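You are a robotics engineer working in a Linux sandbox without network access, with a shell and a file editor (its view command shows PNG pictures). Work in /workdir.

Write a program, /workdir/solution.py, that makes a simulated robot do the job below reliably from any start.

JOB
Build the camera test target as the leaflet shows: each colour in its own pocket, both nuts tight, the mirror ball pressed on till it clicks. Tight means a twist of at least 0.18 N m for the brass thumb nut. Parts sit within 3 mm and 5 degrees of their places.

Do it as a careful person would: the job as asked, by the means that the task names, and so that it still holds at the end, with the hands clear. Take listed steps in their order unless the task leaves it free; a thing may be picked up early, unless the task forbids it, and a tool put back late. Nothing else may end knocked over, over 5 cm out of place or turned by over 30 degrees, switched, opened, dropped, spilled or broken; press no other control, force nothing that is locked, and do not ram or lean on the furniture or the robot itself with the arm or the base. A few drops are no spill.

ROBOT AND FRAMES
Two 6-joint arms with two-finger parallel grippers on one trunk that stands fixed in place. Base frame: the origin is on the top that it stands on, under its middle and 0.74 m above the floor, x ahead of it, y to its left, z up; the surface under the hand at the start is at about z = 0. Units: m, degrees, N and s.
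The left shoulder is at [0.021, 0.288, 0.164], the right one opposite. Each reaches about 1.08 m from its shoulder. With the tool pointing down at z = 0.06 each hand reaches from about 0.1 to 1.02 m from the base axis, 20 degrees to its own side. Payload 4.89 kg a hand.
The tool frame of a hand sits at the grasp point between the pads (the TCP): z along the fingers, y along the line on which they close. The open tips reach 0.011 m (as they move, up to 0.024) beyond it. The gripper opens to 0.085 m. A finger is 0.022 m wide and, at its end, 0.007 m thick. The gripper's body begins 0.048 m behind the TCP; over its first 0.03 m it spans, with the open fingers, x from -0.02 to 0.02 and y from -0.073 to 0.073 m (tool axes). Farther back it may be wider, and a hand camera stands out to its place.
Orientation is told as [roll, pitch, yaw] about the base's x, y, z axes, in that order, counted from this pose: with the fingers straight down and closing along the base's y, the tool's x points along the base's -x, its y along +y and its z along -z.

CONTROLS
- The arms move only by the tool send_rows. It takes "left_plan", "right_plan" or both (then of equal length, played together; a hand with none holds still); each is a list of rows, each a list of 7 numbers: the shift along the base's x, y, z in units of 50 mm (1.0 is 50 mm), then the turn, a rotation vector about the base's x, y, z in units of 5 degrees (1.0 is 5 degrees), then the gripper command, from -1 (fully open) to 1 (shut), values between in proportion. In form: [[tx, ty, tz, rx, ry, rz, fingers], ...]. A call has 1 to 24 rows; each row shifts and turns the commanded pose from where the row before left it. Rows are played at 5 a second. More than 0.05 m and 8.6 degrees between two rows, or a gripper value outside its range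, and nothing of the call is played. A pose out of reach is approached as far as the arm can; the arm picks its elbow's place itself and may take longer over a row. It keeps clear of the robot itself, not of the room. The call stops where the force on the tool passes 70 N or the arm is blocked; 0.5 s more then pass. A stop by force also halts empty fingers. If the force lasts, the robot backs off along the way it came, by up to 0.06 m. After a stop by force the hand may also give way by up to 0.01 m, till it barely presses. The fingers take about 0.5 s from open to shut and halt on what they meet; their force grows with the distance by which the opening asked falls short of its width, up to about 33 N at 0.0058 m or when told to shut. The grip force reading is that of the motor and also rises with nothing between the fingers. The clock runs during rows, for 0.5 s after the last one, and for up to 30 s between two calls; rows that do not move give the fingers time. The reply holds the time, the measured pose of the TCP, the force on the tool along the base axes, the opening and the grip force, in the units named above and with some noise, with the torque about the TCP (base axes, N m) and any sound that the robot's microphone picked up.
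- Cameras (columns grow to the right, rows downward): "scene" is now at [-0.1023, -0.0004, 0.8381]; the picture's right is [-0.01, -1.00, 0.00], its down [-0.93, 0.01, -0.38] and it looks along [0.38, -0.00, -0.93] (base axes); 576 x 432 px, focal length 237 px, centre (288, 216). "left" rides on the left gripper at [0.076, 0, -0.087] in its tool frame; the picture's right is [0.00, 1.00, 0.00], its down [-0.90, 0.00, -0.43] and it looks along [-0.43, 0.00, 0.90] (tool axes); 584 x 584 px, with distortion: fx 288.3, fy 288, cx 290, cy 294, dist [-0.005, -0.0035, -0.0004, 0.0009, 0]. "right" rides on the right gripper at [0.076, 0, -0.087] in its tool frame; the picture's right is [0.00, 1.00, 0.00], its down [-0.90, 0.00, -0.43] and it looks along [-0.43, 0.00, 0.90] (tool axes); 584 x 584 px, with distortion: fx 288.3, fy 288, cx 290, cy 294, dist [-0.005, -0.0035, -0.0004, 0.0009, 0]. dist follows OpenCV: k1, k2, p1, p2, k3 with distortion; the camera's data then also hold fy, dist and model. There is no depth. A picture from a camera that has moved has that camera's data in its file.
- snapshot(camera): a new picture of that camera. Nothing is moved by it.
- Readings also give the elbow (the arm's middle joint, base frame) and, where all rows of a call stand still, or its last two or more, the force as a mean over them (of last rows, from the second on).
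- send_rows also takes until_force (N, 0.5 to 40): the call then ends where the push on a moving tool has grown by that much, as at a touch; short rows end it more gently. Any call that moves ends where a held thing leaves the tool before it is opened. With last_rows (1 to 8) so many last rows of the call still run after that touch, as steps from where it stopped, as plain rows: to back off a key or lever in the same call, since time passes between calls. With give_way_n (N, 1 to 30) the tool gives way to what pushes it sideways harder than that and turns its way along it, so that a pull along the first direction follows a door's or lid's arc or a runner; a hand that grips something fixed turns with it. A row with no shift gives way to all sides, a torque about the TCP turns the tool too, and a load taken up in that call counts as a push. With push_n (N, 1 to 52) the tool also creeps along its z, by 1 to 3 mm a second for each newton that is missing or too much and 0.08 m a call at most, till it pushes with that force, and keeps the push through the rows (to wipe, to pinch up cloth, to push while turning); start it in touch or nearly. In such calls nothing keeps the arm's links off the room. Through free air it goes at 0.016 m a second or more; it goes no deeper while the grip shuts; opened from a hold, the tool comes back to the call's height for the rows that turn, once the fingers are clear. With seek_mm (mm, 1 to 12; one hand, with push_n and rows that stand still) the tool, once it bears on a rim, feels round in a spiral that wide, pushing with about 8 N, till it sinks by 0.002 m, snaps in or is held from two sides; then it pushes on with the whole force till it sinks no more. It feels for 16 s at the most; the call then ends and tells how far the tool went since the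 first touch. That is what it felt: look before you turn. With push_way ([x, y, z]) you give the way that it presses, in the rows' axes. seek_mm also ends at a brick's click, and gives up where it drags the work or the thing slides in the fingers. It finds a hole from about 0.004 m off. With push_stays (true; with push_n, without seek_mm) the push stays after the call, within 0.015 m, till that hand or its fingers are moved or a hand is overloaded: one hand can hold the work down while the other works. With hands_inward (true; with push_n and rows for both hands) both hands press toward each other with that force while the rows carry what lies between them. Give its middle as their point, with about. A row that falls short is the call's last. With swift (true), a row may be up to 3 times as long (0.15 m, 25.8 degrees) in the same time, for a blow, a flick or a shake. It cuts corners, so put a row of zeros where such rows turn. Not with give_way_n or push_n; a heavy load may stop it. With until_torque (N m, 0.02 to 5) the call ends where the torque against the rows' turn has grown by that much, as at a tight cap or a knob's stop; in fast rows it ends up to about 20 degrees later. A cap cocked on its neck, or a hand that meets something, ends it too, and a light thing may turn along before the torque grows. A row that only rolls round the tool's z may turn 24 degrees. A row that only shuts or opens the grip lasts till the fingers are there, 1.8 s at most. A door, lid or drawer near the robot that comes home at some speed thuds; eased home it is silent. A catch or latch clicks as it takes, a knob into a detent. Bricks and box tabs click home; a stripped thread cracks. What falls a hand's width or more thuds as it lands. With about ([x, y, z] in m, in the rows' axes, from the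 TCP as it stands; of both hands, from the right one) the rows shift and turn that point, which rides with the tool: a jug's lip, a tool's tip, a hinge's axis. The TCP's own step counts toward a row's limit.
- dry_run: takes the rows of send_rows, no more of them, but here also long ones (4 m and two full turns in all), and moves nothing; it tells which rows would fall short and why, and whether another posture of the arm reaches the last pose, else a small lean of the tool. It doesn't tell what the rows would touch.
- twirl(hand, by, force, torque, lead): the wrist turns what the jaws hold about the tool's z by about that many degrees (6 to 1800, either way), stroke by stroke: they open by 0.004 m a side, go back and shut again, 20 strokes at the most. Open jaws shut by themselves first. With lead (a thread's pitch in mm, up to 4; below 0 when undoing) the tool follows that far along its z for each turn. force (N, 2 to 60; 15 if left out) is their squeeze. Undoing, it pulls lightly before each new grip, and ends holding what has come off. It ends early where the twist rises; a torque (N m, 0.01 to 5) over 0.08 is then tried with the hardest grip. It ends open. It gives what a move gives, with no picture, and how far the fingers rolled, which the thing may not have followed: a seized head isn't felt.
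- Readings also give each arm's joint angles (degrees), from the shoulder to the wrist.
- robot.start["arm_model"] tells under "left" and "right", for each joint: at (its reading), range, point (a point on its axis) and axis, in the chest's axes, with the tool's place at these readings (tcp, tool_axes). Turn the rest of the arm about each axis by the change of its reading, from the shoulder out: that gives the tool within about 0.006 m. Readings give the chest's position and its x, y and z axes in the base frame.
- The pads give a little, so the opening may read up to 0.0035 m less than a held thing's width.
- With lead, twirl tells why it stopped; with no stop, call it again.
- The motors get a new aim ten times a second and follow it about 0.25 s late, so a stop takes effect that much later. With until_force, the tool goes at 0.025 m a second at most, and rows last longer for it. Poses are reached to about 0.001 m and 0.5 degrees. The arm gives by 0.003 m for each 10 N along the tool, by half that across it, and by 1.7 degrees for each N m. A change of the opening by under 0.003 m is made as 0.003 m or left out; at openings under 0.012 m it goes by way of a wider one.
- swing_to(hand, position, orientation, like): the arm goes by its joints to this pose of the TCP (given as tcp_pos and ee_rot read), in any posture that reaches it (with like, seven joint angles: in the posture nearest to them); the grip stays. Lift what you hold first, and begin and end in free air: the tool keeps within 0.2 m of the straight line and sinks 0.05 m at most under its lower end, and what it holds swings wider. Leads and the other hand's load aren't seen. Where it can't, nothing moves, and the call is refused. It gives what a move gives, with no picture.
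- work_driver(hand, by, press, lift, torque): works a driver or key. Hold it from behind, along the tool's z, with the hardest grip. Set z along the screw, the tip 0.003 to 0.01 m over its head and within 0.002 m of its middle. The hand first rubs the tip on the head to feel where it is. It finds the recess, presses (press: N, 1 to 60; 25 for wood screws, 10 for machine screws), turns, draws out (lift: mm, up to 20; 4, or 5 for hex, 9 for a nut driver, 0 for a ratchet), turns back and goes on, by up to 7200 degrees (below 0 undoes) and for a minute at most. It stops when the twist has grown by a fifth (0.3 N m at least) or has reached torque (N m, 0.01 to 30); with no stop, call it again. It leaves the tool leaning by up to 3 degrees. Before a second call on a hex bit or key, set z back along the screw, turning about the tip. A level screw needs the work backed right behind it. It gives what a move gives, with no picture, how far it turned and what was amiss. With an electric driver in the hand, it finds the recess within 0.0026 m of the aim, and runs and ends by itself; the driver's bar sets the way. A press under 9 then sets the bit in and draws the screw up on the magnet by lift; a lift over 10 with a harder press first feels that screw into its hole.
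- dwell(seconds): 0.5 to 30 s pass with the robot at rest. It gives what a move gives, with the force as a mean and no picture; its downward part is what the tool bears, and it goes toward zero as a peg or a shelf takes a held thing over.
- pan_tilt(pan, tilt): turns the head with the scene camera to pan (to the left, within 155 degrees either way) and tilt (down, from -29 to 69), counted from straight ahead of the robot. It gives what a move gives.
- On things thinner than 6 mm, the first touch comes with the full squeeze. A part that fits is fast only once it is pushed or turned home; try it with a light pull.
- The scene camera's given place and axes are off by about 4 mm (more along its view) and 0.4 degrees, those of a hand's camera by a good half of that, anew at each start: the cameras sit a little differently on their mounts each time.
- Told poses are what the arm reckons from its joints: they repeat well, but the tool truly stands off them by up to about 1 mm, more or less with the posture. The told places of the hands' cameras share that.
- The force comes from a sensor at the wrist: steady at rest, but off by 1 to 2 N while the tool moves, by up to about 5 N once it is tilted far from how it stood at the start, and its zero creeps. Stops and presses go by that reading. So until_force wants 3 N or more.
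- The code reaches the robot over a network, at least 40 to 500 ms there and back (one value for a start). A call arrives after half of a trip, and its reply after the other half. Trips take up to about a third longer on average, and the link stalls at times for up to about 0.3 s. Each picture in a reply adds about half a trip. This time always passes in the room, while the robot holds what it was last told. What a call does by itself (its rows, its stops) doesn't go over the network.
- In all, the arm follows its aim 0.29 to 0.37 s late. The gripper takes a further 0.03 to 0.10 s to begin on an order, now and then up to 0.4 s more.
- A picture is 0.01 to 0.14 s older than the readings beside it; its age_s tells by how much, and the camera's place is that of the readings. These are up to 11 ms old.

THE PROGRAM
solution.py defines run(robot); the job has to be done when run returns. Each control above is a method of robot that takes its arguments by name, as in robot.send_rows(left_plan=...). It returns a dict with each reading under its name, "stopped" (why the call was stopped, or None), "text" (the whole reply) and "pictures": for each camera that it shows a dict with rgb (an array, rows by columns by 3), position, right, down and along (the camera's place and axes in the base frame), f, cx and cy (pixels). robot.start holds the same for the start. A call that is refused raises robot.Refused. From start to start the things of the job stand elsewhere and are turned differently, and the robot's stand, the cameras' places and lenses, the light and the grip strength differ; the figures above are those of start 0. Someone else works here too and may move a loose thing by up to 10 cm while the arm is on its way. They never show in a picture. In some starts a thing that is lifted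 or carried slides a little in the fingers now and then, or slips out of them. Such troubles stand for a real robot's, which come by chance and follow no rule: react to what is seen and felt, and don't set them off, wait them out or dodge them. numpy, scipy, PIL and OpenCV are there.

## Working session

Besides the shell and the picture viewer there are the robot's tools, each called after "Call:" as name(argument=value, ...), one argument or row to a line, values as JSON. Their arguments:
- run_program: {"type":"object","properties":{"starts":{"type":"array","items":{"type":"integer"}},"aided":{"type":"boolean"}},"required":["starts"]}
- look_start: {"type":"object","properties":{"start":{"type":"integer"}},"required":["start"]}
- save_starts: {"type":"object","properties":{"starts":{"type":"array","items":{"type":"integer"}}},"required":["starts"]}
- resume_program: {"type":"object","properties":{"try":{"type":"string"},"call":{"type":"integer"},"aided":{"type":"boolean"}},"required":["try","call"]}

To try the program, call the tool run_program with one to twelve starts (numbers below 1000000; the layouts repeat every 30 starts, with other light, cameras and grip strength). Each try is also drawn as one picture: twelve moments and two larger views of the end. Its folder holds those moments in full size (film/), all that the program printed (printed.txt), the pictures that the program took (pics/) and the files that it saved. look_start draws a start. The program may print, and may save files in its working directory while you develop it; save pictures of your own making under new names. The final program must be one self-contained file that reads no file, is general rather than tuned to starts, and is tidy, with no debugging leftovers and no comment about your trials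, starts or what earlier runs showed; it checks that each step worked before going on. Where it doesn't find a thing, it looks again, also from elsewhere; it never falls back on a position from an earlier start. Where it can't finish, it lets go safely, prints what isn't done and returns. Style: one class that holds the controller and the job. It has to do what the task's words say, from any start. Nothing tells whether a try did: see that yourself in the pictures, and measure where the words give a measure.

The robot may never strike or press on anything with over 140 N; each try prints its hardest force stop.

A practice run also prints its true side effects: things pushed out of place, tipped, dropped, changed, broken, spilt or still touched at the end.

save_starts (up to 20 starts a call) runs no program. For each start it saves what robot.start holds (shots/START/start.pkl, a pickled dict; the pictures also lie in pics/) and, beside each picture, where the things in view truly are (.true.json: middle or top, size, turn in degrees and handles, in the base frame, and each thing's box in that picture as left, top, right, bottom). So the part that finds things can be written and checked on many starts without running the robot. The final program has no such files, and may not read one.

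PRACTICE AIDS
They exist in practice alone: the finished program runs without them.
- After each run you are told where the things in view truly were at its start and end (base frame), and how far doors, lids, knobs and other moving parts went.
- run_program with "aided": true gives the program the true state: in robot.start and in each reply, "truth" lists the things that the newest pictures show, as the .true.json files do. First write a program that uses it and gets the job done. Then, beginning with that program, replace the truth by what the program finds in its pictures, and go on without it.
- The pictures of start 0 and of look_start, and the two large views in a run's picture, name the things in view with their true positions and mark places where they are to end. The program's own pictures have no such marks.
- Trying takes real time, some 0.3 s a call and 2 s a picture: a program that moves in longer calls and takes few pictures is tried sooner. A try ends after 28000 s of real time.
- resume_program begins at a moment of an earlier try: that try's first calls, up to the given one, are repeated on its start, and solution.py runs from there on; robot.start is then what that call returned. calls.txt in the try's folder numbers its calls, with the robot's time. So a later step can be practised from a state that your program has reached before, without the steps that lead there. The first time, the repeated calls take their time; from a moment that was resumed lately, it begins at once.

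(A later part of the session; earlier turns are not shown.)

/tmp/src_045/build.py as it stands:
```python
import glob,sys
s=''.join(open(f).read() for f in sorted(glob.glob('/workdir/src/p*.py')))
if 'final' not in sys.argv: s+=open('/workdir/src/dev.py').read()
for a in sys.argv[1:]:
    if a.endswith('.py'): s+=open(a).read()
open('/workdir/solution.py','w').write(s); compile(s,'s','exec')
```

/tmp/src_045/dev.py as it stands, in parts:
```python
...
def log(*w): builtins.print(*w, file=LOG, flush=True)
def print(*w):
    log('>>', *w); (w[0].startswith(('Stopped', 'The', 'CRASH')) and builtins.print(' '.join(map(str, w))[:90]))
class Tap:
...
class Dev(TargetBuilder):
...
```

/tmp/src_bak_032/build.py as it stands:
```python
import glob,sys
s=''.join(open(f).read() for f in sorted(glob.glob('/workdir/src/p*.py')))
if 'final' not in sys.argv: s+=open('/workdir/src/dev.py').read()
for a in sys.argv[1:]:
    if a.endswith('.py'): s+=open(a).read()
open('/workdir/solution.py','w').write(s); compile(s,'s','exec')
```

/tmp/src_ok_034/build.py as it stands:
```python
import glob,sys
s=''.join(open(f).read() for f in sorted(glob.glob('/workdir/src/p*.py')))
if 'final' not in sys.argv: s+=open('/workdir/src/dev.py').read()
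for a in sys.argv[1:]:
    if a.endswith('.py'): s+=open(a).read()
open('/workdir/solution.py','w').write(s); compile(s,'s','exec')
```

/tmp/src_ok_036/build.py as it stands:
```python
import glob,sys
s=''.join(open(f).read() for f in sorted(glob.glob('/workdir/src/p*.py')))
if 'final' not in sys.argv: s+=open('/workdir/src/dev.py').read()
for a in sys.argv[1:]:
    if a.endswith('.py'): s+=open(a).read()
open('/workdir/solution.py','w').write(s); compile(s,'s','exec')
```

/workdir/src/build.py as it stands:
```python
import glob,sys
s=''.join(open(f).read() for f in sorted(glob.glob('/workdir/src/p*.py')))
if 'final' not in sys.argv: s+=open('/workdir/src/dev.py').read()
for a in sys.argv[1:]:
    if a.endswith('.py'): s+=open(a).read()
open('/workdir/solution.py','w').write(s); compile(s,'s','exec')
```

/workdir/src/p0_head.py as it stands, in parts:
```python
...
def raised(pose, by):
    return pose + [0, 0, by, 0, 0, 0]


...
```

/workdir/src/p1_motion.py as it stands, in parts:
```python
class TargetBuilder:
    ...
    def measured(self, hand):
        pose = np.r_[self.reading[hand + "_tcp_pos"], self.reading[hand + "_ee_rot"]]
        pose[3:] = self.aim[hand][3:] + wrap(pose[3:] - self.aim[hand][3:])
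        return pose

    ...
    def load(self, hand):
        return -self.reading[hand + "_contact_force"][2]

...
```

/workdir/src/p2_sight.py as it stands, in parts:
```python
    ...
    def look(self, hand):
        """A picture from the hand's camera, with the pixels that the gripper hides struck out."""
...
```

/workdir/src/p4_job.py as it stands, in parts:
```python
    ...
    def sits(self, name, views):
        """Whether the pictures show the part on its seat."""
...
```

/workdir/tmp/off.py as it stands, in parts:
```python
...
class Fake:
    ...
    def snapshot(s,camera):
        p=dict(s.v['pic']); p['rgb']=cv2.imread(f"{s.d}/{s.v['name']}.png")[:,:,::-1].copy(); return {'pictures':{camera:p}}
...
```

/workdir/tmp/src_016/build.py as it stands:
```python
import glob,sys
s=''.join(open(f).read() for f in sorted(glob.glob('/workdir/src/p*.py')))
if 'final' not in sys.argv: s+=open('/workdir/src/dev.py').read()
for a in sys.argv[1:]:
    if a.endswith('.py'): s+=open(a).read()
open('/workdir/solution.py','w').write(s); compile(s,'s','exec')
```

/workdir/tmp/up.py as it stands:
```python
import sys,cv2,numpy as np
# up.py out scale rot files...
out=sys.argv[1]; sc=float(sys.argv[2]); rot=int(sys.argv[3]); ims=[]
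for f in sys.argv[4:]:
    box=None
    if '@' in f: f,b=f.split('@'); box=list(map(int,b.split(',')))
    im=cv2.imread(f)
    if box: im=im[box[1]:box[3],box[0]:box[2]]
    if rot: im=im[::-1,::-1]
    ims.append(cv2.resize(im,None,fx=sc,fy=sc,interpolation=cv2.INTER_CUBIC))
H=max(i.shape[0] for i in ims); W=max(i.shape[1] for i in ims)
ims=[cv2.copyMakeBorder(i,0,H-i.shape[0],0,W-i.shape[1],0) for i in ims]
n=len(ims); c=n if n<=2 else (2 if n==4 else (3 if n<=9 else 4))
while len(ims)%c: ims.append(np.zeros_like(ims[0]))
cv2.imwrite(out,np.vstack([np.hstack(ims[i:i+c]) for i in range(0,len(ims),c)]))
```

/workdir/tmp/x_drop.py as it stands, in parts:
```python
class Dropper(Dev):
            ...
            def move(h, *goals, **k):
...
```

Call:
run_program(
  starts=[117,118,119,120,121,122],
  aided=true,
)

```text
start 117: the program ran to its end; ended at 2042 s after 1131 calls; force stops 0; side effects: none; picture: runs/046_start117/film.png
truly, at the start (base frame, m): target base middle [0.274, -0.019, 0.02], turned -103.0 degrees; red block middle [0.262, -0.334, 0.013], turned 91.0 degrees; green block middle [0.335, -0.394, 0.013], turned -87.0 degrees; blue block middle [0.247, -0.246, 0.013], turned -87.0 degrees; white block middle [0.331, -0.318, 0.013], turned -87.0 degrees; grey block middle [0.255, -0.398, 0.013], turned -87.0 degrees; yellow block middle [0.327, -0.242, 0.013], turned -87.0 degrees; window mask middle [0.333, 0.29, 0.025], turned 87.0 degrees; brass thumb nut middle [0.212, 0.344, 0.012], turned -92.0 degrees; brass thumb nut middle [0.211, 0.274, 0.012], turned -92.0 degrees; mirror ball middle [0.205, 0.199, 0.035], turned -92.0 degrees; target leaflet middle [0.553, 0.029, 0.133], turned -97.0 degrees; yellow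 t-shirt middle [0.568, -0.421, 0.036], its own corners (two of the hem, then the upper outer ends) [[0.489, -0.425, 0.005], [0.561, -0.417, 0.005], [0.617, -0.519, 0.005], [0.513, -0.344, 0.005]], the middle of its top edge [0.652, -0.444, 0.009], 20% lying open; blue washing tub middle [0.565, -0.43, 0.043], turned -90.0 degrees
truly, at the end (base frame, m): target base middle [0.274, -0.019, 0.02], turned -103.0 degrees; red block middle [0.262, -0.334, 0.013], turned 91.0 degrees; green block middle [0.335, -0.394, 0.013], turned -87.0 degrees; blue block middle [0.252, -0.162, 0.018], turned -102.0 degrees; white block middle [0.331, -0.318, 0.013], turned -87.0 degrees; grey block middle [0.255, -0.398, 0.013], turned -87.0 degrees; yellow block middle [0.327, -0.242, 0.013], turned -87.0 degrees; window mask middle [0.333, 0.29, 0.025], turned 87.0 degrees; brass thumb nut middle [0.212, 0.344, 0.012], turned -92.0 degrees; brass thumb nut middle [0.211, 0.274, 0.012], turned -92.0 degrees; mirror ball middle [0.205, 0.199, 0.035], turned -92.0 degrees; yellow t-shirt middle [0.568, -0.421, 0.036], its own corners (two of the hem, then the upper outer ends) [[0.489, -0.425, 0.005], [0.561, -0.417, 0.005], [0.617, -0.519, 0.005], [0.513, -0.344, 0.005]], the middle of its top edge [0.652, -0.444, 0.009], 20% lying open; blue washing tub middle [0.565, -0.43, 0.043], turned -90.0 degrees; folded blue t-shirt middle [0.585, 0.435, 0.031], turned -89.0 degrees; block tray middle [0.291, -0.32, 0.006], turned -87.0 degrees
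Stopped: the blue block isn't in its place. Not done: the pockets filled, the mask laid on

start 118: the program ran to its end; ended at 1590 s after 1098 calls; force stops 0; side effects: none; picture: runs/046_start118/film.png
truly, at the start (base frame, m): target base middle [0.291, 0.01, 0.02], turned 177.0 degrees; red block middle [0.275, -0.297, 0.013], turned -95.0 degrees; green block middle [0.348, -0.379, 0.013], turned -95.0 degrees; blue block middle [0.282, -0.221, 0.013], turned -95.0 degrees; white block middle [0.368, -0.307, 0.013], turned 32.0 degrees; grey block middle [0.269, -0.372, 0.013], turned -95.0 degrees; yellow block middle [0.361, -0.228, 0.013], turned -95.0 degrees; window mask middle [0.348, 0.265, 0.025], turned -90.0 degrees; brass thumb nut middle [0.246, 0.34, 0.012], turned -90.0 degrees; brass thumb nut middle [0.246, 0.27, 0.012], turned -90.0 degrees; mirror ball middle [0.242, 0.195, 0.035], turned -90.0 degrees; yellow t-shirt middle [0.568, -0.421, 0.036], its own corners (two of the hem, then the upper outer ends) [[0.489, -0.425, 0.005], [0.561, -0.417, 0.005], [0.617, -0.519, 0.005], [0.513, -0.344, 0.005]], the middle of its top edge [0.652, -0.444, 0.009], 20% lying open; blue washing tub middle [0.565, -0.43, 0.043], turned -90.0 degrees; target leaflet middle [0.576, 0.001, 0.133], turned -94.0 degrees; block tray middle [0.315, -0.3, 0.006], turned -95.0 degrees; mask tray middle [0.31, 0.265, 0.008], turned -90.0 degrees
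truly, at the end (base frame, m): target base middle [0.291, 0.01, 0.02], turned 177.0 degrees; red block middle [0.346, 0.002, 0.019], turned 177.0 degrees; green block middle [0.29, 0.007, 0.019], turned 177.0 degrees; blue block middle [0.235, 0.009, 0.019], turned 177.0 degrees; white block middle [0.35, 0.059, 0.019], turned -4.0 degrees; grey block middle [0.294, 0.062, 0.019], turned -93.0 degrees; yellow block middle [0.237, 0.065, 0.019], turned 87.0 degrees; window mask middle [0.292, 0.035, 0.038], turned -3.0 degrees; brass thumb nut middle [0.188, 0.04, 0.046], turned 162.0 degrees; brass thumb nut middle [0.396, 0.028, 0.046], turned -152.0 degrees; mirror ball middle [0.287, -0.056, 0.059], turned -101.0 degrees; yellow t-shirt middle [0.568, -0.421, 0.036], its own corners (two of the hem, then the upper outer ends) [[0.489, -0.425, 0.005], [0.561, -0.417, 0.005], [0.617, -0.519, 0.005], [0.513, -0.344, 0.005]], the middle of its top edge [0.652, -0.444, 0.009], 20% lying open; blue washing tub middle [0.565, -0.43, 0.043], turned -90.0 degrees; folded blue t-shirt middle [0.585, 0.435, 0.031], turned -89.0 degrees
The camera test target is built.

start 119: the program ran to its end; ended at 1727 s after 1110 calls; force stops 0; side effects: none; picture: runs/046_start119/film.png
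truly, at the start (base frame, m): target base middle [0.251, -0.022, 0.02], turned -153.0 degrees; red block middle [0.262, -0.299, 0.013], turned -12.0 degrees; green block middle [0.354, -0.38, 0.013], turned -91.0 degrees; blue block middle [0.278, -0.226, 0.013], turned -91.0 degrees; white block middle [0.356, -0.304, 0.013], turned -91.0 degrees; grey block middle [0.274, -0.378, 0.013], turned -91.0 degrees; yellow block middle [0.358, -0.228, 0.013], turned -91.0 degrees; window mask middle [0.338, 0.263, 0.025], turned -94.0 degrees; brass thumb nut middle [0.241, 0.345, 0.012], turned -94.0 degrees; brass thumb nut middle [0.237, 0.275, 0.012], turned -94.0 degrees; mirror ball middle [0.228, 0.201, 0.035], turned -94.0 degrees; yellow t-shirt middle [0.568, -0.421, 0.036], its own corners (two of the hem, then the upper outer ends) [[0.489, -0.425, 0.005], [0.561, -0.417, 0.005], [0.617, -0.519, 0.005], [0.513, -0.344, 0.005]], the middle of its top edge [0.652, -0.444, 0.009], 20% lying open; target leaflet middle [0.579, 0.006, 0.133], turned -92.0 degrees; blue washing tub middle [0.565, -0.43, 0.043], turned -90.0 degrees; folded blue t-shirt middle [0.585, 0.435, 0.031], turned -89.0 degrees; folded red t-shirt middle [0.595, 0.439, 0.01], turned -91.0 degrees
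truly, at the end (base frame, m): target base middle [0.25, -0.021, 0.02], turned -153.0 degrees; red block middle [0.302, 0.001, 0.019], turned 27.0 degrees; green block middle [0.251, -0.025, 0.019], turned 27.0 degrees; blue block middle [0.201, -0.05, 0.019], turned -63.0 degrees; white block middle [0.277, 0.05, 0.019], turned -63.0 degrees; grey block middle [0.227, 0.026, 0.019], turned -63.0 degrees; yellow block middle [0.177, 0.0, 0.019], turned 117.0 degrees; window mask middle [0.239, 0.0, 0.038], turned 26.0 degrees; brass thumb nut middle [0.332, 0.047, 0.046], turned -21.0 degrees; brass thumb nut middle [0.146, -0.046, 0.046], turned -154.0 degrees; mirror ball middle [0.279, -0.08, 0.059], turned 53.0 degrees; yellow t-shirt middle [0.568, -0.421, 0.036], its own corners (two of the hem, then the upper outer ends) [[0.489, -0.425, 0.005], [0.561, -0.417, 0.005], [0.617, -0.519, 0.005], [0.513, -0.344, 0.005]], the middle of its top edge [0.652, -0.444, 0.009], 20% lying open; blue washing tub middle [0.565, -0.43, 0.043], turned -90.0 degrees; folded blue t-shirt middle [0.585, 0.435, 0.031], turned -89.0 degrees; block tray middle [0.316, -0.303, 0.006], turned -91.0 degrees
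The camera test target is built.

start 120: the program ran to its end; ended at 2079 s after 1320 calls; force stops 1, the hardest at 70 N; side effects: none; picture: runs/046_start120/film.png
truly, at the start (base frame, m): target base middle [0.23, 0.019, 0.02], turned -93.0 degrees; red block middle [0.225, -0.289, 0.013], turned 92.0 degrees; green block middle [0.311, -0.347, 0.013], turned -91.0 degrees; blue block middle [0.233, -0.194, 0.013], turned -91.0 degrees; white block middle [0.318, -0.258, 0.013], turned 151.0 degrees; grey block middle [0.231, -0.346, 0.013], turned -91.0 degrees; yellow block middle [0.313, -0.195, 0.013], turned -91.0 degrees; window mask middle [0.298, 0.315, 0.025], turned -90.0 degrees; brass thumb nut middle [0.196, 0.39, 0.012], turned -90.0 degrees; brass thumb nut middle [0.196, 0.32, 0.012], turned -90.0 degrees; mirror ball middle [0.192, 0.245, 0.035], turned -90.0 degrees; yellow t-shirt middle [0.518, -0.371, 0.036], its own corners (two of the hem, then the upper outer ends) [[0.439, -0.375, 0.005], [0.511, -0.367, 0.005], [0.567, -0.469, 0.005], [0.463, -0.294, 0.005]], the middle of its top edge [0.602, -0.394, 0.009], 20% lying open; blue washing tub middle [0.515, -0.38, 0.043], turned -90.0 degrees; target leaflet middle [0.518, 0.042, 0.133], turned -95.0 degrees; folded blue t-shirt middle [0.535, 0.485, 0.031], turned -89.0 degrees; folded red t-shirt middle [0.545, 0.489, 0.01], turned -91.0 degrees
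truly, at the end (base frame, m): target base middle [0.23, 0.019, 0.02], turned -94.0 degrees; red block middle [0.238, 0.075, 0.019], turned 86.0 degrees; green block middle [0.234, 0.018, 0.019], turned 177.0 degrees; blue block middle [0.232, -0.037, 0.019], turned 176.0 degrees; white block middle [0.182, 0.078, 0.019], turned 176.0 degrees; grey block middle [0.179, 0.022, 0.019], turned -93.0 degrees; yellow block middle [0.175, -0.034, 0.019], turned -94.0 degrees; window mask middle [0.207, 0.02, 0.038], turned -94.0 degrees; brass thumb nut middle [0.213, 0.124, 0.046], turned -49.0 degrees; brass thumb nut middle [0.2, -0.084, 0.046], turned -130.0 degrees; mirror ball middle [0.296, 0.014, 0.059], turned 54.0 degrees; yellow t-shirt middle [0.518, -0.371, 0.036], its own corners (two of the hem, then the upper outer ends) [[0.439, -0.375, 0.005], [0.511, -0.367, 0.005], [0.567, -0.469, 0.005], [0.463, -0.294, 0.005]], the middle of its top edge [0.602, -0.394, 0.009], 20% lying open; blue washing tub middle [0.515, -0.38, 0.043], turned -90.0 degrees; mask tray middle [0.26, 0.315, 0.008], turned -90.0 degrees
The camera test target is built.

start 121: the program ran to its end; ended at 1422 s after 1044 calls; force stops 0; side effects: none; picture: runs/046_start121/film.png
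truly, at the start (base frame, m): target base middle [0.251, -0.023, 0.02], turned -98.0 degrees; red block middle [0.289, -0.332, 0.013], turned 104.0 degrees; green block middle [0.349, -0.384, 0.013], turned -86.0 degrees; blue block middle [0.258, -0.238, 0.013], turned -86.0 degrees; white block middle [0.344, -0.308, 0.013], turned -86.0 degrees; grey block middle [0.27, -0.39, 0.013], turned -86.0 degrees; yellow block middle [0.338, -0.232, 0.013], turned -86.0 degrees; window mask middle [0.353, 0.305, 0.025], turned -94.0 degrees; brass thumb nut middle [0.228, 0.333, 0.012], turned -83.0 degrees; brass thumb nut middle [0.237, 0.263, 0.012], turned -83.0 degrees; mirror ball middle [0.243, 0.188, 0.035], turned -83.0 degrees; yellow t-shirt middle [0.568, -0.421, 0.036], its own corners (two of the hem, then the upper outer ends) [[0.489, -0.425, 0.005], [0.561, -0.417, 0.005], [0.617, -0.519, 0.005], [0.513, -0.344, 0.005]], the middle of its top edge [0.652, -0.444, 0.009], 20% lying open; blue washing tub middle [0.565, -0.43, 0.043], turned -90.0 degrees; target leaflet middle [0.568, -0.023, 0.133], turned -98.0 degrees; folded blue t-shirt middle [0.585, 0.435, 0.031], turned -89.0 degrees; folded red t-shirt middle [0.595, 0.439, 0.01], turned -91.0 degrees
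truly, at the end (base frame, m): target base middle [0.251, -0.023, 0.02], turned -98.0 degrees; red block middle [0.262, 0.031, 0.019], turned 82.0 degrees; green block middle [0.256, -0.024, 0.019], turned 172.0 degrees; white block middle [0.208, 0.039, 0.019], turned -98.0 degrees; grey block middle [0.199, -0.017, 0.019], turned -98.0 degrees; window mask middle [0.227, -0.021, 0.038], turned -98.0 degrees; brass thumb nut middle [0.228, 0.333, 0.012], turned -83.0 degrees; brass thumb nut middle [0.242, 0.108, 0.012], turned -17.0 degrees; mirror ball middle [0.243, 0.188, 0.035], turned -83.0 degrees; yellow t-shirt middle [0.568, -0.421, 0.036], its own corners (two of the hem, then the upper outer ends) [[0.489, -0.425, 0.005], [0.561, -0.417, 0.005], [0.617, -0.519, 0.005], [0.513, -0.344, 0.005]], the middle of its top edge [0.652, -0.444, 0.009], 20% lying open; blue washing tub middle [0.565, -0.43, 0.043], turned -90.0 degrees; folded blue t-shirt middle [0.585, 0.435, 0.031], turned -89.0 degrees; block tray middle [0.304, -0.311, 0.006], turned -86.0 degrees
Stopped: the first nut isn't in its place. Not done: both nuts tight, the mirror ball pres

start 122: the program ran to its end; ended at 2790 s after 2690 calls; force stops 1, the hardest at 70 N; side effects: none; picture: runs/046_start122/film.png
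truly, at the start (base frame, m): target base middle [0.226, -0.058, 0.02], turned 167.0 degrees; red block middle [0.232, -0.349, 0.013], turned -99.0 degrees; green block middle [0.299, -0.416, 0.013], turned -84.0 degrees; blue block middle [0.204, -0.272, 0.013], turned -84.0 degrees; white block middle [0.291, -0.34, 0.013], turned -84.0 degrees; yellow block middle [0.284, -0.265, 0.013], turned -84.0 degrees; window mask middle [0.28, 0.21, 0.025], turned -99.0 degrees; brass thumb nut middle [0.19, 0.3, 0.012], turned -99.0 degrees; brass thumb nut middle [0.18, 0.231, 0.012], turned -99.0 degrees; mirror ball middle [0.164, 0.157, 0.035], turned -99.0 degrees; target leaflet middle [0.521, -0.055, 0.133], turned -80.0 degrees; yellow t-shirt middle [0.518, -0.47, 0.036], its own corners (two of the hem, then the upper outer ends) [[0.439, -0.475, 0.005], [0.511, -0.467, 0.005], [0.567, -0.569, 0.005], [0.463, -0.394, 0.005]], the middle of its top edge [0.602, -0.493, 0.009], 20% lying open; blue washing tub middle [0.515, -0.48, 0.043], turned -90.0 degrees; mask tray middle [0.242, 0.216, 0.008], turned -99.0 degrees
truly, at the end (base frame, m): target base middle [0.226, -0.058, 0.02], turned 167.0 degrees; red block middle [0.279, -0.075, 0.019], turned -103.0 degrees; green block middle [0.225, -0.063, 0.019], turned -103.0 degrees; blue block middle [0.17, -0.05, 0.019], turned -103.0 degrees; white block middle [0.291, -0.021, 0.019], turned -13.0 degrees; grey block middle [0.238, -0.008, 0.019], turned -103.0 degrees; yellow block middle [0.183, 0.004, 0.019], turned -13.0 degrees; window mask middle [0.231, -0.034, 0.038], turned -13.0 degrees; brass thumb nut middle [0.332, -0.058, 0.046], turned -133.0 degrees; brass thumb nut middle [0.13,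 -0.012, 0.046], turned -153.0 degrees; mirror ball middle [-0.116, -0.115, 0.017], turned 61.0 degrees; block tray middle [0.252, -0.344, 0.006], turned -84.0 degrees; mask tray middle [0.242, 0.216, 0.008], turned -99.0 degrees; yellow t-shirt middle [0.518, -0.47, 0.036], its own corners (two of the hem, then the upper outer ends) [[0.439, -0.475, 0.005], [0.511, -0.467, 0.005], [0.567, -0.569, 0.005], [0.463, -0.394, 0.005]], the middle of its top edge [0.602, -0.493, 0.009], 20% lying open; blue washing tub middle [0.515, -0.48, 0.043], turned -90.0 degrees; target leaflet middle [0.521, -0.055, 0.133], turned -80.0 degrees
Stopped: the ball isn't in its place. Not done: the mirror ball pressed on.
```

```bash
cd /workdir; cat > tmp/ev3.sh <<'E'
# ev3.sh DIR PATTERN [n]: events from the first line that matches
grep -a "^>>\|DROP\|spot\|picked\|STOP\|sits.*False\|Error" $1/log.txt | sed -n "/$2/,\$p" | sed 's/  */ /g; s/stopped in row [0-9]* ([a-z]* hand): //; s/; the comm.*//; s/the hand stopped on its way//; s/ [0-9]*s v/ v/; s/picked True/pick/; s/\(\.[0-9]\)[0-9]\([] ]\)/\1\2/g' | grep -v "(dropped)" | cut -c1-${W:-125} | head -${3:-20}
E
echo == 117; bash tmp/ev3.sh runs/046_start117 DROP 12; echo == 121; bash tmp/ev3.sh runs/046_start121 "DROP first" 22; echo == force; grep -a -B3 -A3 "STOP.*force\|STOP.*70\|STOP.*block" runs/046_start12[02]/log.txt | cut -d/ -f2- | cut -c1-170 | sed 's/log.txt//'
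```

```text
== 117
 [75 v18] DROP blue block [268.1 -75.1 119.0] T(252 -162 f0 y-102 t90)
 [95 v24] spot [ 251.8 -162.1 19.3] - T(252 -162 f0 y-102 t90)
 [104 v27] spot [210.3 -62.6 16.6] - T(252 -162 f0 y-102 t90)
 [125 v34] spot [ 252.5 -162.2 37.2] - T(252 -162 f0 y-102 t90)
 [134 v37] spot [ 249.9 -171.5 28.6] - T(252 -162 f0 y-102 t90)
 [150 v42] spot [ 249.8 -148.6 38.6] - T(252 -162 f0 y-102 t90)
>> blue block: it isn't to be seen within reach
 [170 v48] spot [ 251.8 -162.3 18.5] - T(252 -162 f0 y-102 t90)
 [180 v51] spot [490.3 -32.5 34.5 ] - T(252 -162 f0 y-102 t90)
 [197 v56] spot [ 523.6 -154.8 29.8] - T(252 -162 f0 y-102 t90)
 [213 v61] spot [ 252.3 -162.0 36.8] - T(252 -162 f0 y-102 t90)
 [228 v66] spot [ 248.9 -147.7 38.9] - T(252 -162 f0 y-102 t90)
== 121
 [558 v119] DROP first nut [245.9 263.4 148.3] T(237 264 f4 y-78 t0)
 [578 v125] spot [236.7 262.8 16.9 ] [237.3 263.7 3.9 0.0 0.2] az -179 T(237 264 f4 y-78 t0)
 [592 v127] pick first nut left [237.8 264.0 3.7 0.0 0.6] pose [25. 0.2] 0.0251
 [598 v128] DROP first nut [250.7 80.3 138.5] T(242 108 f-5 y-17 t90)
 [618 v134] spot [231.1 314.9 55.3] - T(228 333 f4 y-83 t0)
 [627 v137] spot [244.2 106.4 24.3 ] [ 244.5 115.8 11.9 -113.4 87.0] az -107 T(242 108 f-5 y-17 t90)
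>> first nut: the fingers met something
 [661 v146] spot [244.7 107.7 17.3] [ 244.6 116.1 12.1 -101.7 88.9] az -107 T(242 108 f-5 y-17 t90)
>> first nut: it isn't where it was
 [692 v155] spot [243.3 109.6 13.2] [ 244.6 116.3 12.9 -101.1 88.9] az -106 T(242 108 f-5 y-17 t90)
>> first nut: it isn't where it was
 [723 v164] spot [243.1 110.0 15.2] [ 244.4 116.4 12.3 -112.5 88.7] az -106 T(242 108 f-5 y-17 t90)
>> first nut: the fingers met something
 [756 v173] spot [243.2 110.0 15.1] [ 244.4 116.3 12.7 -101.4 88.8] az -106 T(242 108 f-5 y-17 t90)
>> first nut: the fingers met something
 [788 v182] spot [243.8 107.7 15.3] [ 244.4 116.3 12.3 -101.5 89.3] az -106 T(242 108 f-5 y-17 t90)
>> first nut: the fingers met something
 [822 v191] spot [245.5 107.3 15.3] [ 244.4 115.9 11.8 -113.1 86.9] az -107 T(242 108 f-5 y-17 t90)
>> first nut: the fingers met something
 [856 v200] spot [245.7 107.1 15.1] [ 244.7 115.8 11.8 -113.6 87.8 ] az -108 T(242 108 f-5 y-17 t90)
>> first nut: the fingers met something
 [889 v209] spot [242.2 107.2 11.5] [ 244.5 116.3 12.0 -113.0 89.4] az -106 T(242 108 f-5 y-17 t90)
== force
046_start120/:      STOP 1 stopped in row 3 (left hand): the force on the tool passed its limit at 70 N (the readings are from after the 
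046_start120/:      STOP 3 stopped in row 2 (left hand): the arm was blocked (hand on something outside); the commanded pose is now the m
046_start120/-   [27 37s v6] cal left [0.17 0.98 0.66 0.24 0.35 0.24] [230.46  18.16   0.   -93.66   0.  ]
046_start120/-   [33 46s v8] found {'mask': [299, 314, 15, 90]}
046_start120/-   [33 46s v8] found {'first': [197, 390, 5, 0], 'second': [196, 321, 3, 0]}
--
046_start122/-   [827 1186s v188] picked True white block right [303.63 -84.75  24.44 -12.94  23.84] pose [  0.  -12.9] 0.036
046_start122/-   [831 1191s v189]   held [-0.04 -0.71 -0.56 -0.    0.19  0.02] r0.48 [293.04 -21.62  34.37  77.53   0.49] T(292 -21 f34 y-13 t1)
046_start122/-   [831 1191s v189]   base [-0.41 -0.33 -0.12  0.01 -0.    0.04] 0.81 0.25 goal [  0.   -24.02  77.31]
046_start122/:      STOP 834 stopped in row 1 (right hand): the force on the tool passed its limit at 70 N (the readings are from after the
046_start122/-   [834 1196s v189]   above 1.4 err [-0.14 -0.15  1.46 -0.1  -0.28  0.09] F [0.3, -0.9, -1.5]
046_start122/-   [842 1207s v191]   sits white block True [ 0.52  0.05 -0.82 -0.09  0.09  0.31] r0.86 T(292 -21 f10 y-13 t0)
046_start122/-   [848 1214s v193]   sits blue block True [ 1.01 -0.24 -0.7   0.1   0.07 -0.29] r0.88 T(170 -50 f10 y-103 t0)
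```

```bash
cd /workdir && grep -a "STOP" runs/046_start120/log.txt | head -3 | cut -c1-400; head -5 runs/046_start120/calls.txt; ls runs/046_start120/film runs/046_start120/pics | head -24 | tr '\n' ' '; grep -al "passed its limit\|was blocked" runs/0[34]*/log.txt; python3 - <<'E'
import pickle
for s in range(30):
    st=pickle.load(open(f'shots/{s}/start.pkl','rb')); print(s, st['left_tcp_pos'], st['right_tcp_pos'], end=' | ') if s<8 else None
E
```

```text
      STOP 1 stopped in row 3 (left hand): the force on the tool passed its limit at 70 N (the readings are from after the 
      STOP 3 stopped in row 2 (left hand): the arm was blocked (hand on something outside); the commanded pose is now the m
      STOP 195 stopped in row 4 (right hand): it sank and bears again, or is held from two sides; the commanded pose is now t
1 1.3 s send_rows
2 1.5 s dry_run
3 2.6 s send_rows
4 3.9 s send_rows
5 4.1 s dry_run
runs/046_start120/film: 00_0s.png 01_59s.png 02_112s.png 03_185s.png 04_296s.png 05_461s.png 06_751s.png 07_932s.png 08_1150s.png 09_1428s.png 10_1757s.png 11_2079s.png  runs/046_start120/pics: 000_left.json 000_left.png 000_right.json 000_right.png 000_scene.json 000_scene.png 010_left.json 010_left.png 014_left.json runs/046_start118/log.txt
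runs/046_start120/log.txt
runs/046_start122/log.txt
0 [0.544, 0.1371, 0.3317] [0.4993, -0.2548, 0.2809] | 1 [0.5516, 0.1058, 0.2635] [0.5309, -0.3785, 0.3157] | 2 [0.4742, -0.0131, 0.2743] [0.5666, -0.4754, 0.2934] | 3 [0.5517, 0.0994, 0.316] [0.508, -0.4415, 0.3151] | 4 [0.5574, 0.0672, 0.2626] [0.5574, -0.4831, 0.3403] | 5 [0.5358, 0.1673, 0.2977] [0.489, -0.274, 0.3198] | 6 [0.5455, 0.1272, 0.2862] [0.5157, -0.3751, 0.3279] | 7 [0.5411, 0.1496, 0.3134] [0.631, -0.3478, 0.3214] | 
```

Call:
save_starts(
  starts=[120,150,180],
)

```text
shots/120: start.pkl, pics/000_scene.true.json, pics/000_right.true.json, pics/000_left.true.json
shots/150: start.pkl, pics/000_scene.true.json, pics/000_right.true.json, pics/000_left.true.json
shots/180: start.pkl, pics/000_scene.true.json, pics/000_right.true.json, pics/000_left.true.json
```

```bash
cd /workdir && python3 - <<'E'
import pickle,json
for s in (0,120,150,180):
    st=pickle.load(open(f'shots/{s}/start.pkl','rb')); L=json.load(open(f'shots/{s}/pics/000_scene.true.json')); L=L if isinstance(L,list) else L['things']
    print(s, st['left_tcp_pos'], st['left_ee_rot'], st['left_contact_force'], st['left_joint angles'], st['right_tcp_pos'], [(t['centre'],t['yaw']) for t in L if 'leaflet' in t['name']])
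E
grep -a "passed its limit\|was blocked" runs/046_start118/log.txt | cut -c1-140; python3 tmp/up.py tmp/a.png 1 0 runs/046_start120/film/00_0s.png runs/046_start120/pics/000_scene.png runs/046_start120/pics/000_left.png
```

```text
0 [0.544, 0.1371, 0.3317] [0.0, 0.0, 0.0] [0.0, 0.0, 0.0] [16.5, 7.1, 0.0, 84.6, 91.8, 90.0, 16.5] [0.4993, -0.2548, 0.2809] [([0.518, 0.042, 0.133], -95.0)]
120 [0.6442, 0.2489, 0.2658] [0.0, 0.0, 0.0] [0.0, 0.0, 0.0] [3.6, 14.7, 0.0, 85.2, 99.9, 90.0, 3.6] [0.5125, -0.2992, 0.2964] [([0.518, 0.042, 0.133], -95.0)]
150 [0.5364, 0.1648, 0.2652] [0.0, 0.0, 0.1] [0.0, 0.0, 0.0] [13.8, 5.4, 0.0, 96.4, 101.8, 90.0, 13.9] [0.595, -0.3662, 0.2565] [([0.518, 0.042, 0.133], -95.0)]
180 [0.5161, 0.218, 0.3072] [0.0, 0.1, 0.0] [0.0, 0.0, 0.0] [8.3, -1.2, 0.0, 97.0, 95.7, 90.0, 8.3] [0.5469, -0.3307, 0.2712] [([0.518, 0.042, 0.133], -95.0)]
      STOP 940 stopped in row 1 (left hand): the arm was blocked (arm near the robot's body); the commanded pose is now the m
      STOP 942 stopped in row 1 (left hand): the arm was blocked (arm near the robot's body); the commanded pose is now the m
>> second nut: the hand stopped on its way (stopped in row 1 (left hand): the arm was blocked (arm near the robot's body); the commanded pos
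```

View /workdir/tmp/a.png

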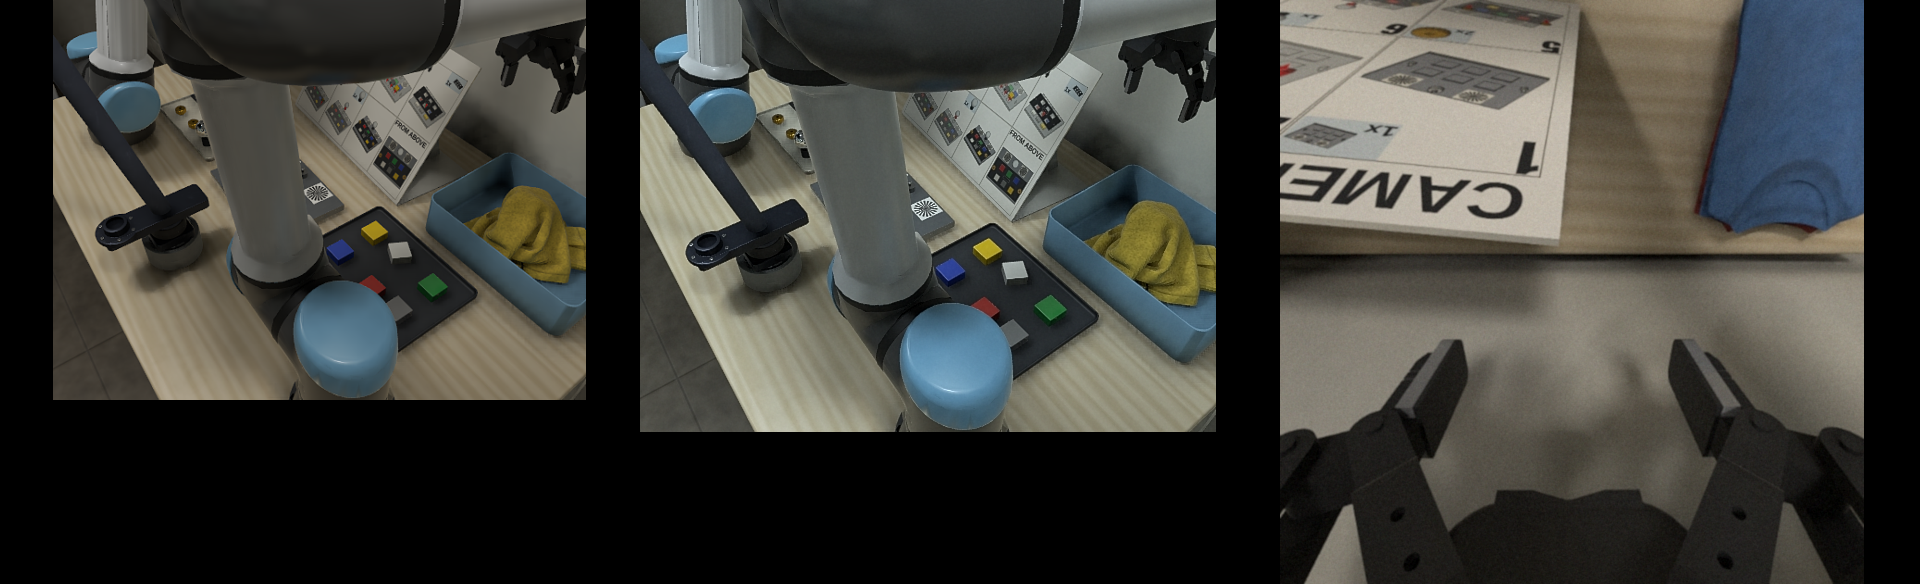

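```bash
cd /workdir && cat > tmp/x_room.py <<'E'

def run(robot):
    j = Dev(Tap(robot)); r = robot
    for pan, tilt in ((0, 0), (35, 10), (-35, 10)):
        o = r.pan_tilt(pan=pan, tilt=tilt); p = r.snapshot(camera='scene')['pictures']['scene']
        log({k: v for k, v in p.items() if k != 'rgb'}); cv2.imwrite(f'room{pan}.png', p['rgb'][:, :, ::-1])
    j.reading = r.dwell(seconds=.5)
    for k in range(12):
        s = j.move('left', raised(j.aim['left'], .01), until_force=5); log(j.measured('left'), s, j.reading['left_contact_force'], j.reading['left_torque'])
        if s: break
    j.move('left', raised(j.aim['left'], -.02)); j.move('left', j.aim['left'] + [-.06, 0, 0, 0, 0, 0], until_force=5)
    j.move('left', np.array([.34, .3, .36, 0, 0, 0])); j.move('left', np.array([.36, .3, .45, 0, -70, 0])); j.look('left')
    log(j.V[-1]['pic'])
E
python3 src/build.py tmp/x_room.py
```

```text
(no output)
```

Call:
run_program(
  starts=[120],
  aided=true,
)

```text
start 120: the program crashed; ended at 0 s after 1 calls; force stops 0; side effects: none; picture: runs/048_start120/film.png
truly, at the start (base frame, m): target base middle [0.23, 0.019, 0.02], turned -93.0 degrees; red block middle [0.225, -0.289, 0.013], turned 92.0 degrees; green block middle [0.311, -0.347, 0.013], turned -91.0 degrees; blue block middle [0.233, -0.194, 0.013], turned -91.0 degrees; white block middle [0.318, -0.258, 0.013], turned 151.0 degrees; grey block middle [0.231, -0.346, 0.013], turned -91.0 degrees; yellow block middle [0.313, -0.195, 0.013], turned -91.0 degrees; window mask middle [0.298, 0.315, 0.025], turned -90.0 degrees; brass thumb nut middle [0.196, 0.39, 0.012], turned -90.0 degrees; brass thumb nut middle [0.196, 0.32, 0.012], turned -90.0 degrees;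 mirror ball middle [0.192, 0.245, 0.035], turned -90.0 degrees; yellow t-shirt middle [0.518, -0.371, 0.036], its own corners (two of the hem, then the upper outer ends) [[0.439, -0.375, 0.005], [0.511, -0.367, 0.005], [0.567, -0.469, 0.005], [0.463, -0.294, 0.005]], the middle of its top edge [0.602, -0.394, 0.009], 20% lying open; blue washing tub middle [0.515, -0.38, 0.043], turned -90.0 degrees; target leaflet middle [0.518, 0.042, 0.133], turned -95.0 degrees; folded blue t-shirt middle [0.535, 0.485, 0.031], turned -89.0 degrees; folded red t-shirt middle [0.545, 0.489, 0.01], turned -91.0 degrees
truly, at the end (base frame, m): target base middle [0.23, 0.019, 0.02], turned -93.0 degrees; red block middle [0.225, -0.289, 0.013], turned 92.0 degrees; green block middle [0.311, -0.347, 0.013], turned -91.0 degrees; blue block middle [0.233, -0.194, 0.013], turned -91.0 degrees; white block middle [0.318, -0.258, 0.013], turned 151.0 degrees; grey block middle [0.231, -0.346, 0.013], turned -91.0 degrees; yellow block middle [0.313, -0.195, 0.013], turned -91.0 degrees; window mask middle [0.298, 0.315, 0.025], turned -90.0 degrees; brass thumb nut middle [0.196, 0.39, 0.012], turned -90.0 degrees; brass thumb nut middle [0.196, 0.32, 0.012], turned -90.0 degrees; mirror ball middle [0.192, 0.245, 0.035], turned -90.0 degrees; yellow t-shirt middle [0.518, -0.371, 0.036], its own corners (two of the hem, then the upper outer ends) [[0.439, -0.375, 0.005], [0.511, -0.367, 0.005], [0.567, -0.469, 0.005], [0.463, -0.294, 0.005]], the middle of its top edge [0.602, -0.394, 0.009], 20% lying open; blue washing tub middle [0.515, -0.38, 0.043], turned -90.0 degrees; target leaflet middle [0.518, 0.042, 0.133], turned -95.0 degrees; folded blue t-shirt middle [0.535, 0.485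, 0.031], turned -89.0 degrees; folded red t-shirt middle [0.545, 0.489, 0.01], turned -91.0 degrees
Traceback (most recent call last):
  File "solution.py", line 1625, in run
    o = r.pan_tilt(pan=pan, tilt=tilt); p = r.snapshot(camera='scene')['pictures']['scene']
Refused: no such method
```

```bash
cd /workdir && cut -c1-330 runs/047_start120/log.txt; python3 tmp/up.py tmp/a.png 1 0 runs/047_start120/room35.png runs/047_start120/room0.png runs/047_start120/v00.png
```

```text
cut: runs/047_start120/log.txt: No such file or directory
[ WARN:0@0.007] global loadsave.cpp:275 findDecoder imread_('runs/047_start120/room35.png'): can't open/read file: check file path/integrity
Traceback (most recent call last):
  File "/workdir/tmp/up.py", line 10, in <module>
    ims.append(cv2.resize(im,None,fx=sc,fy=sc,interpolation=cv2.INTER_CUBIC))
               ~~~~~~~~~~^^^^^^^^^^^^^^^^^^^^^^^^^^^^^^^^^^^^^^^^^^^^^^^^^^^
cv2.error: OpenCV(4.12.0) /io/opencv/modules/imgproc/src/resize.cpp:4208: error: (-215:Assertion failed) !ssize.empty() in function 'resize'
```

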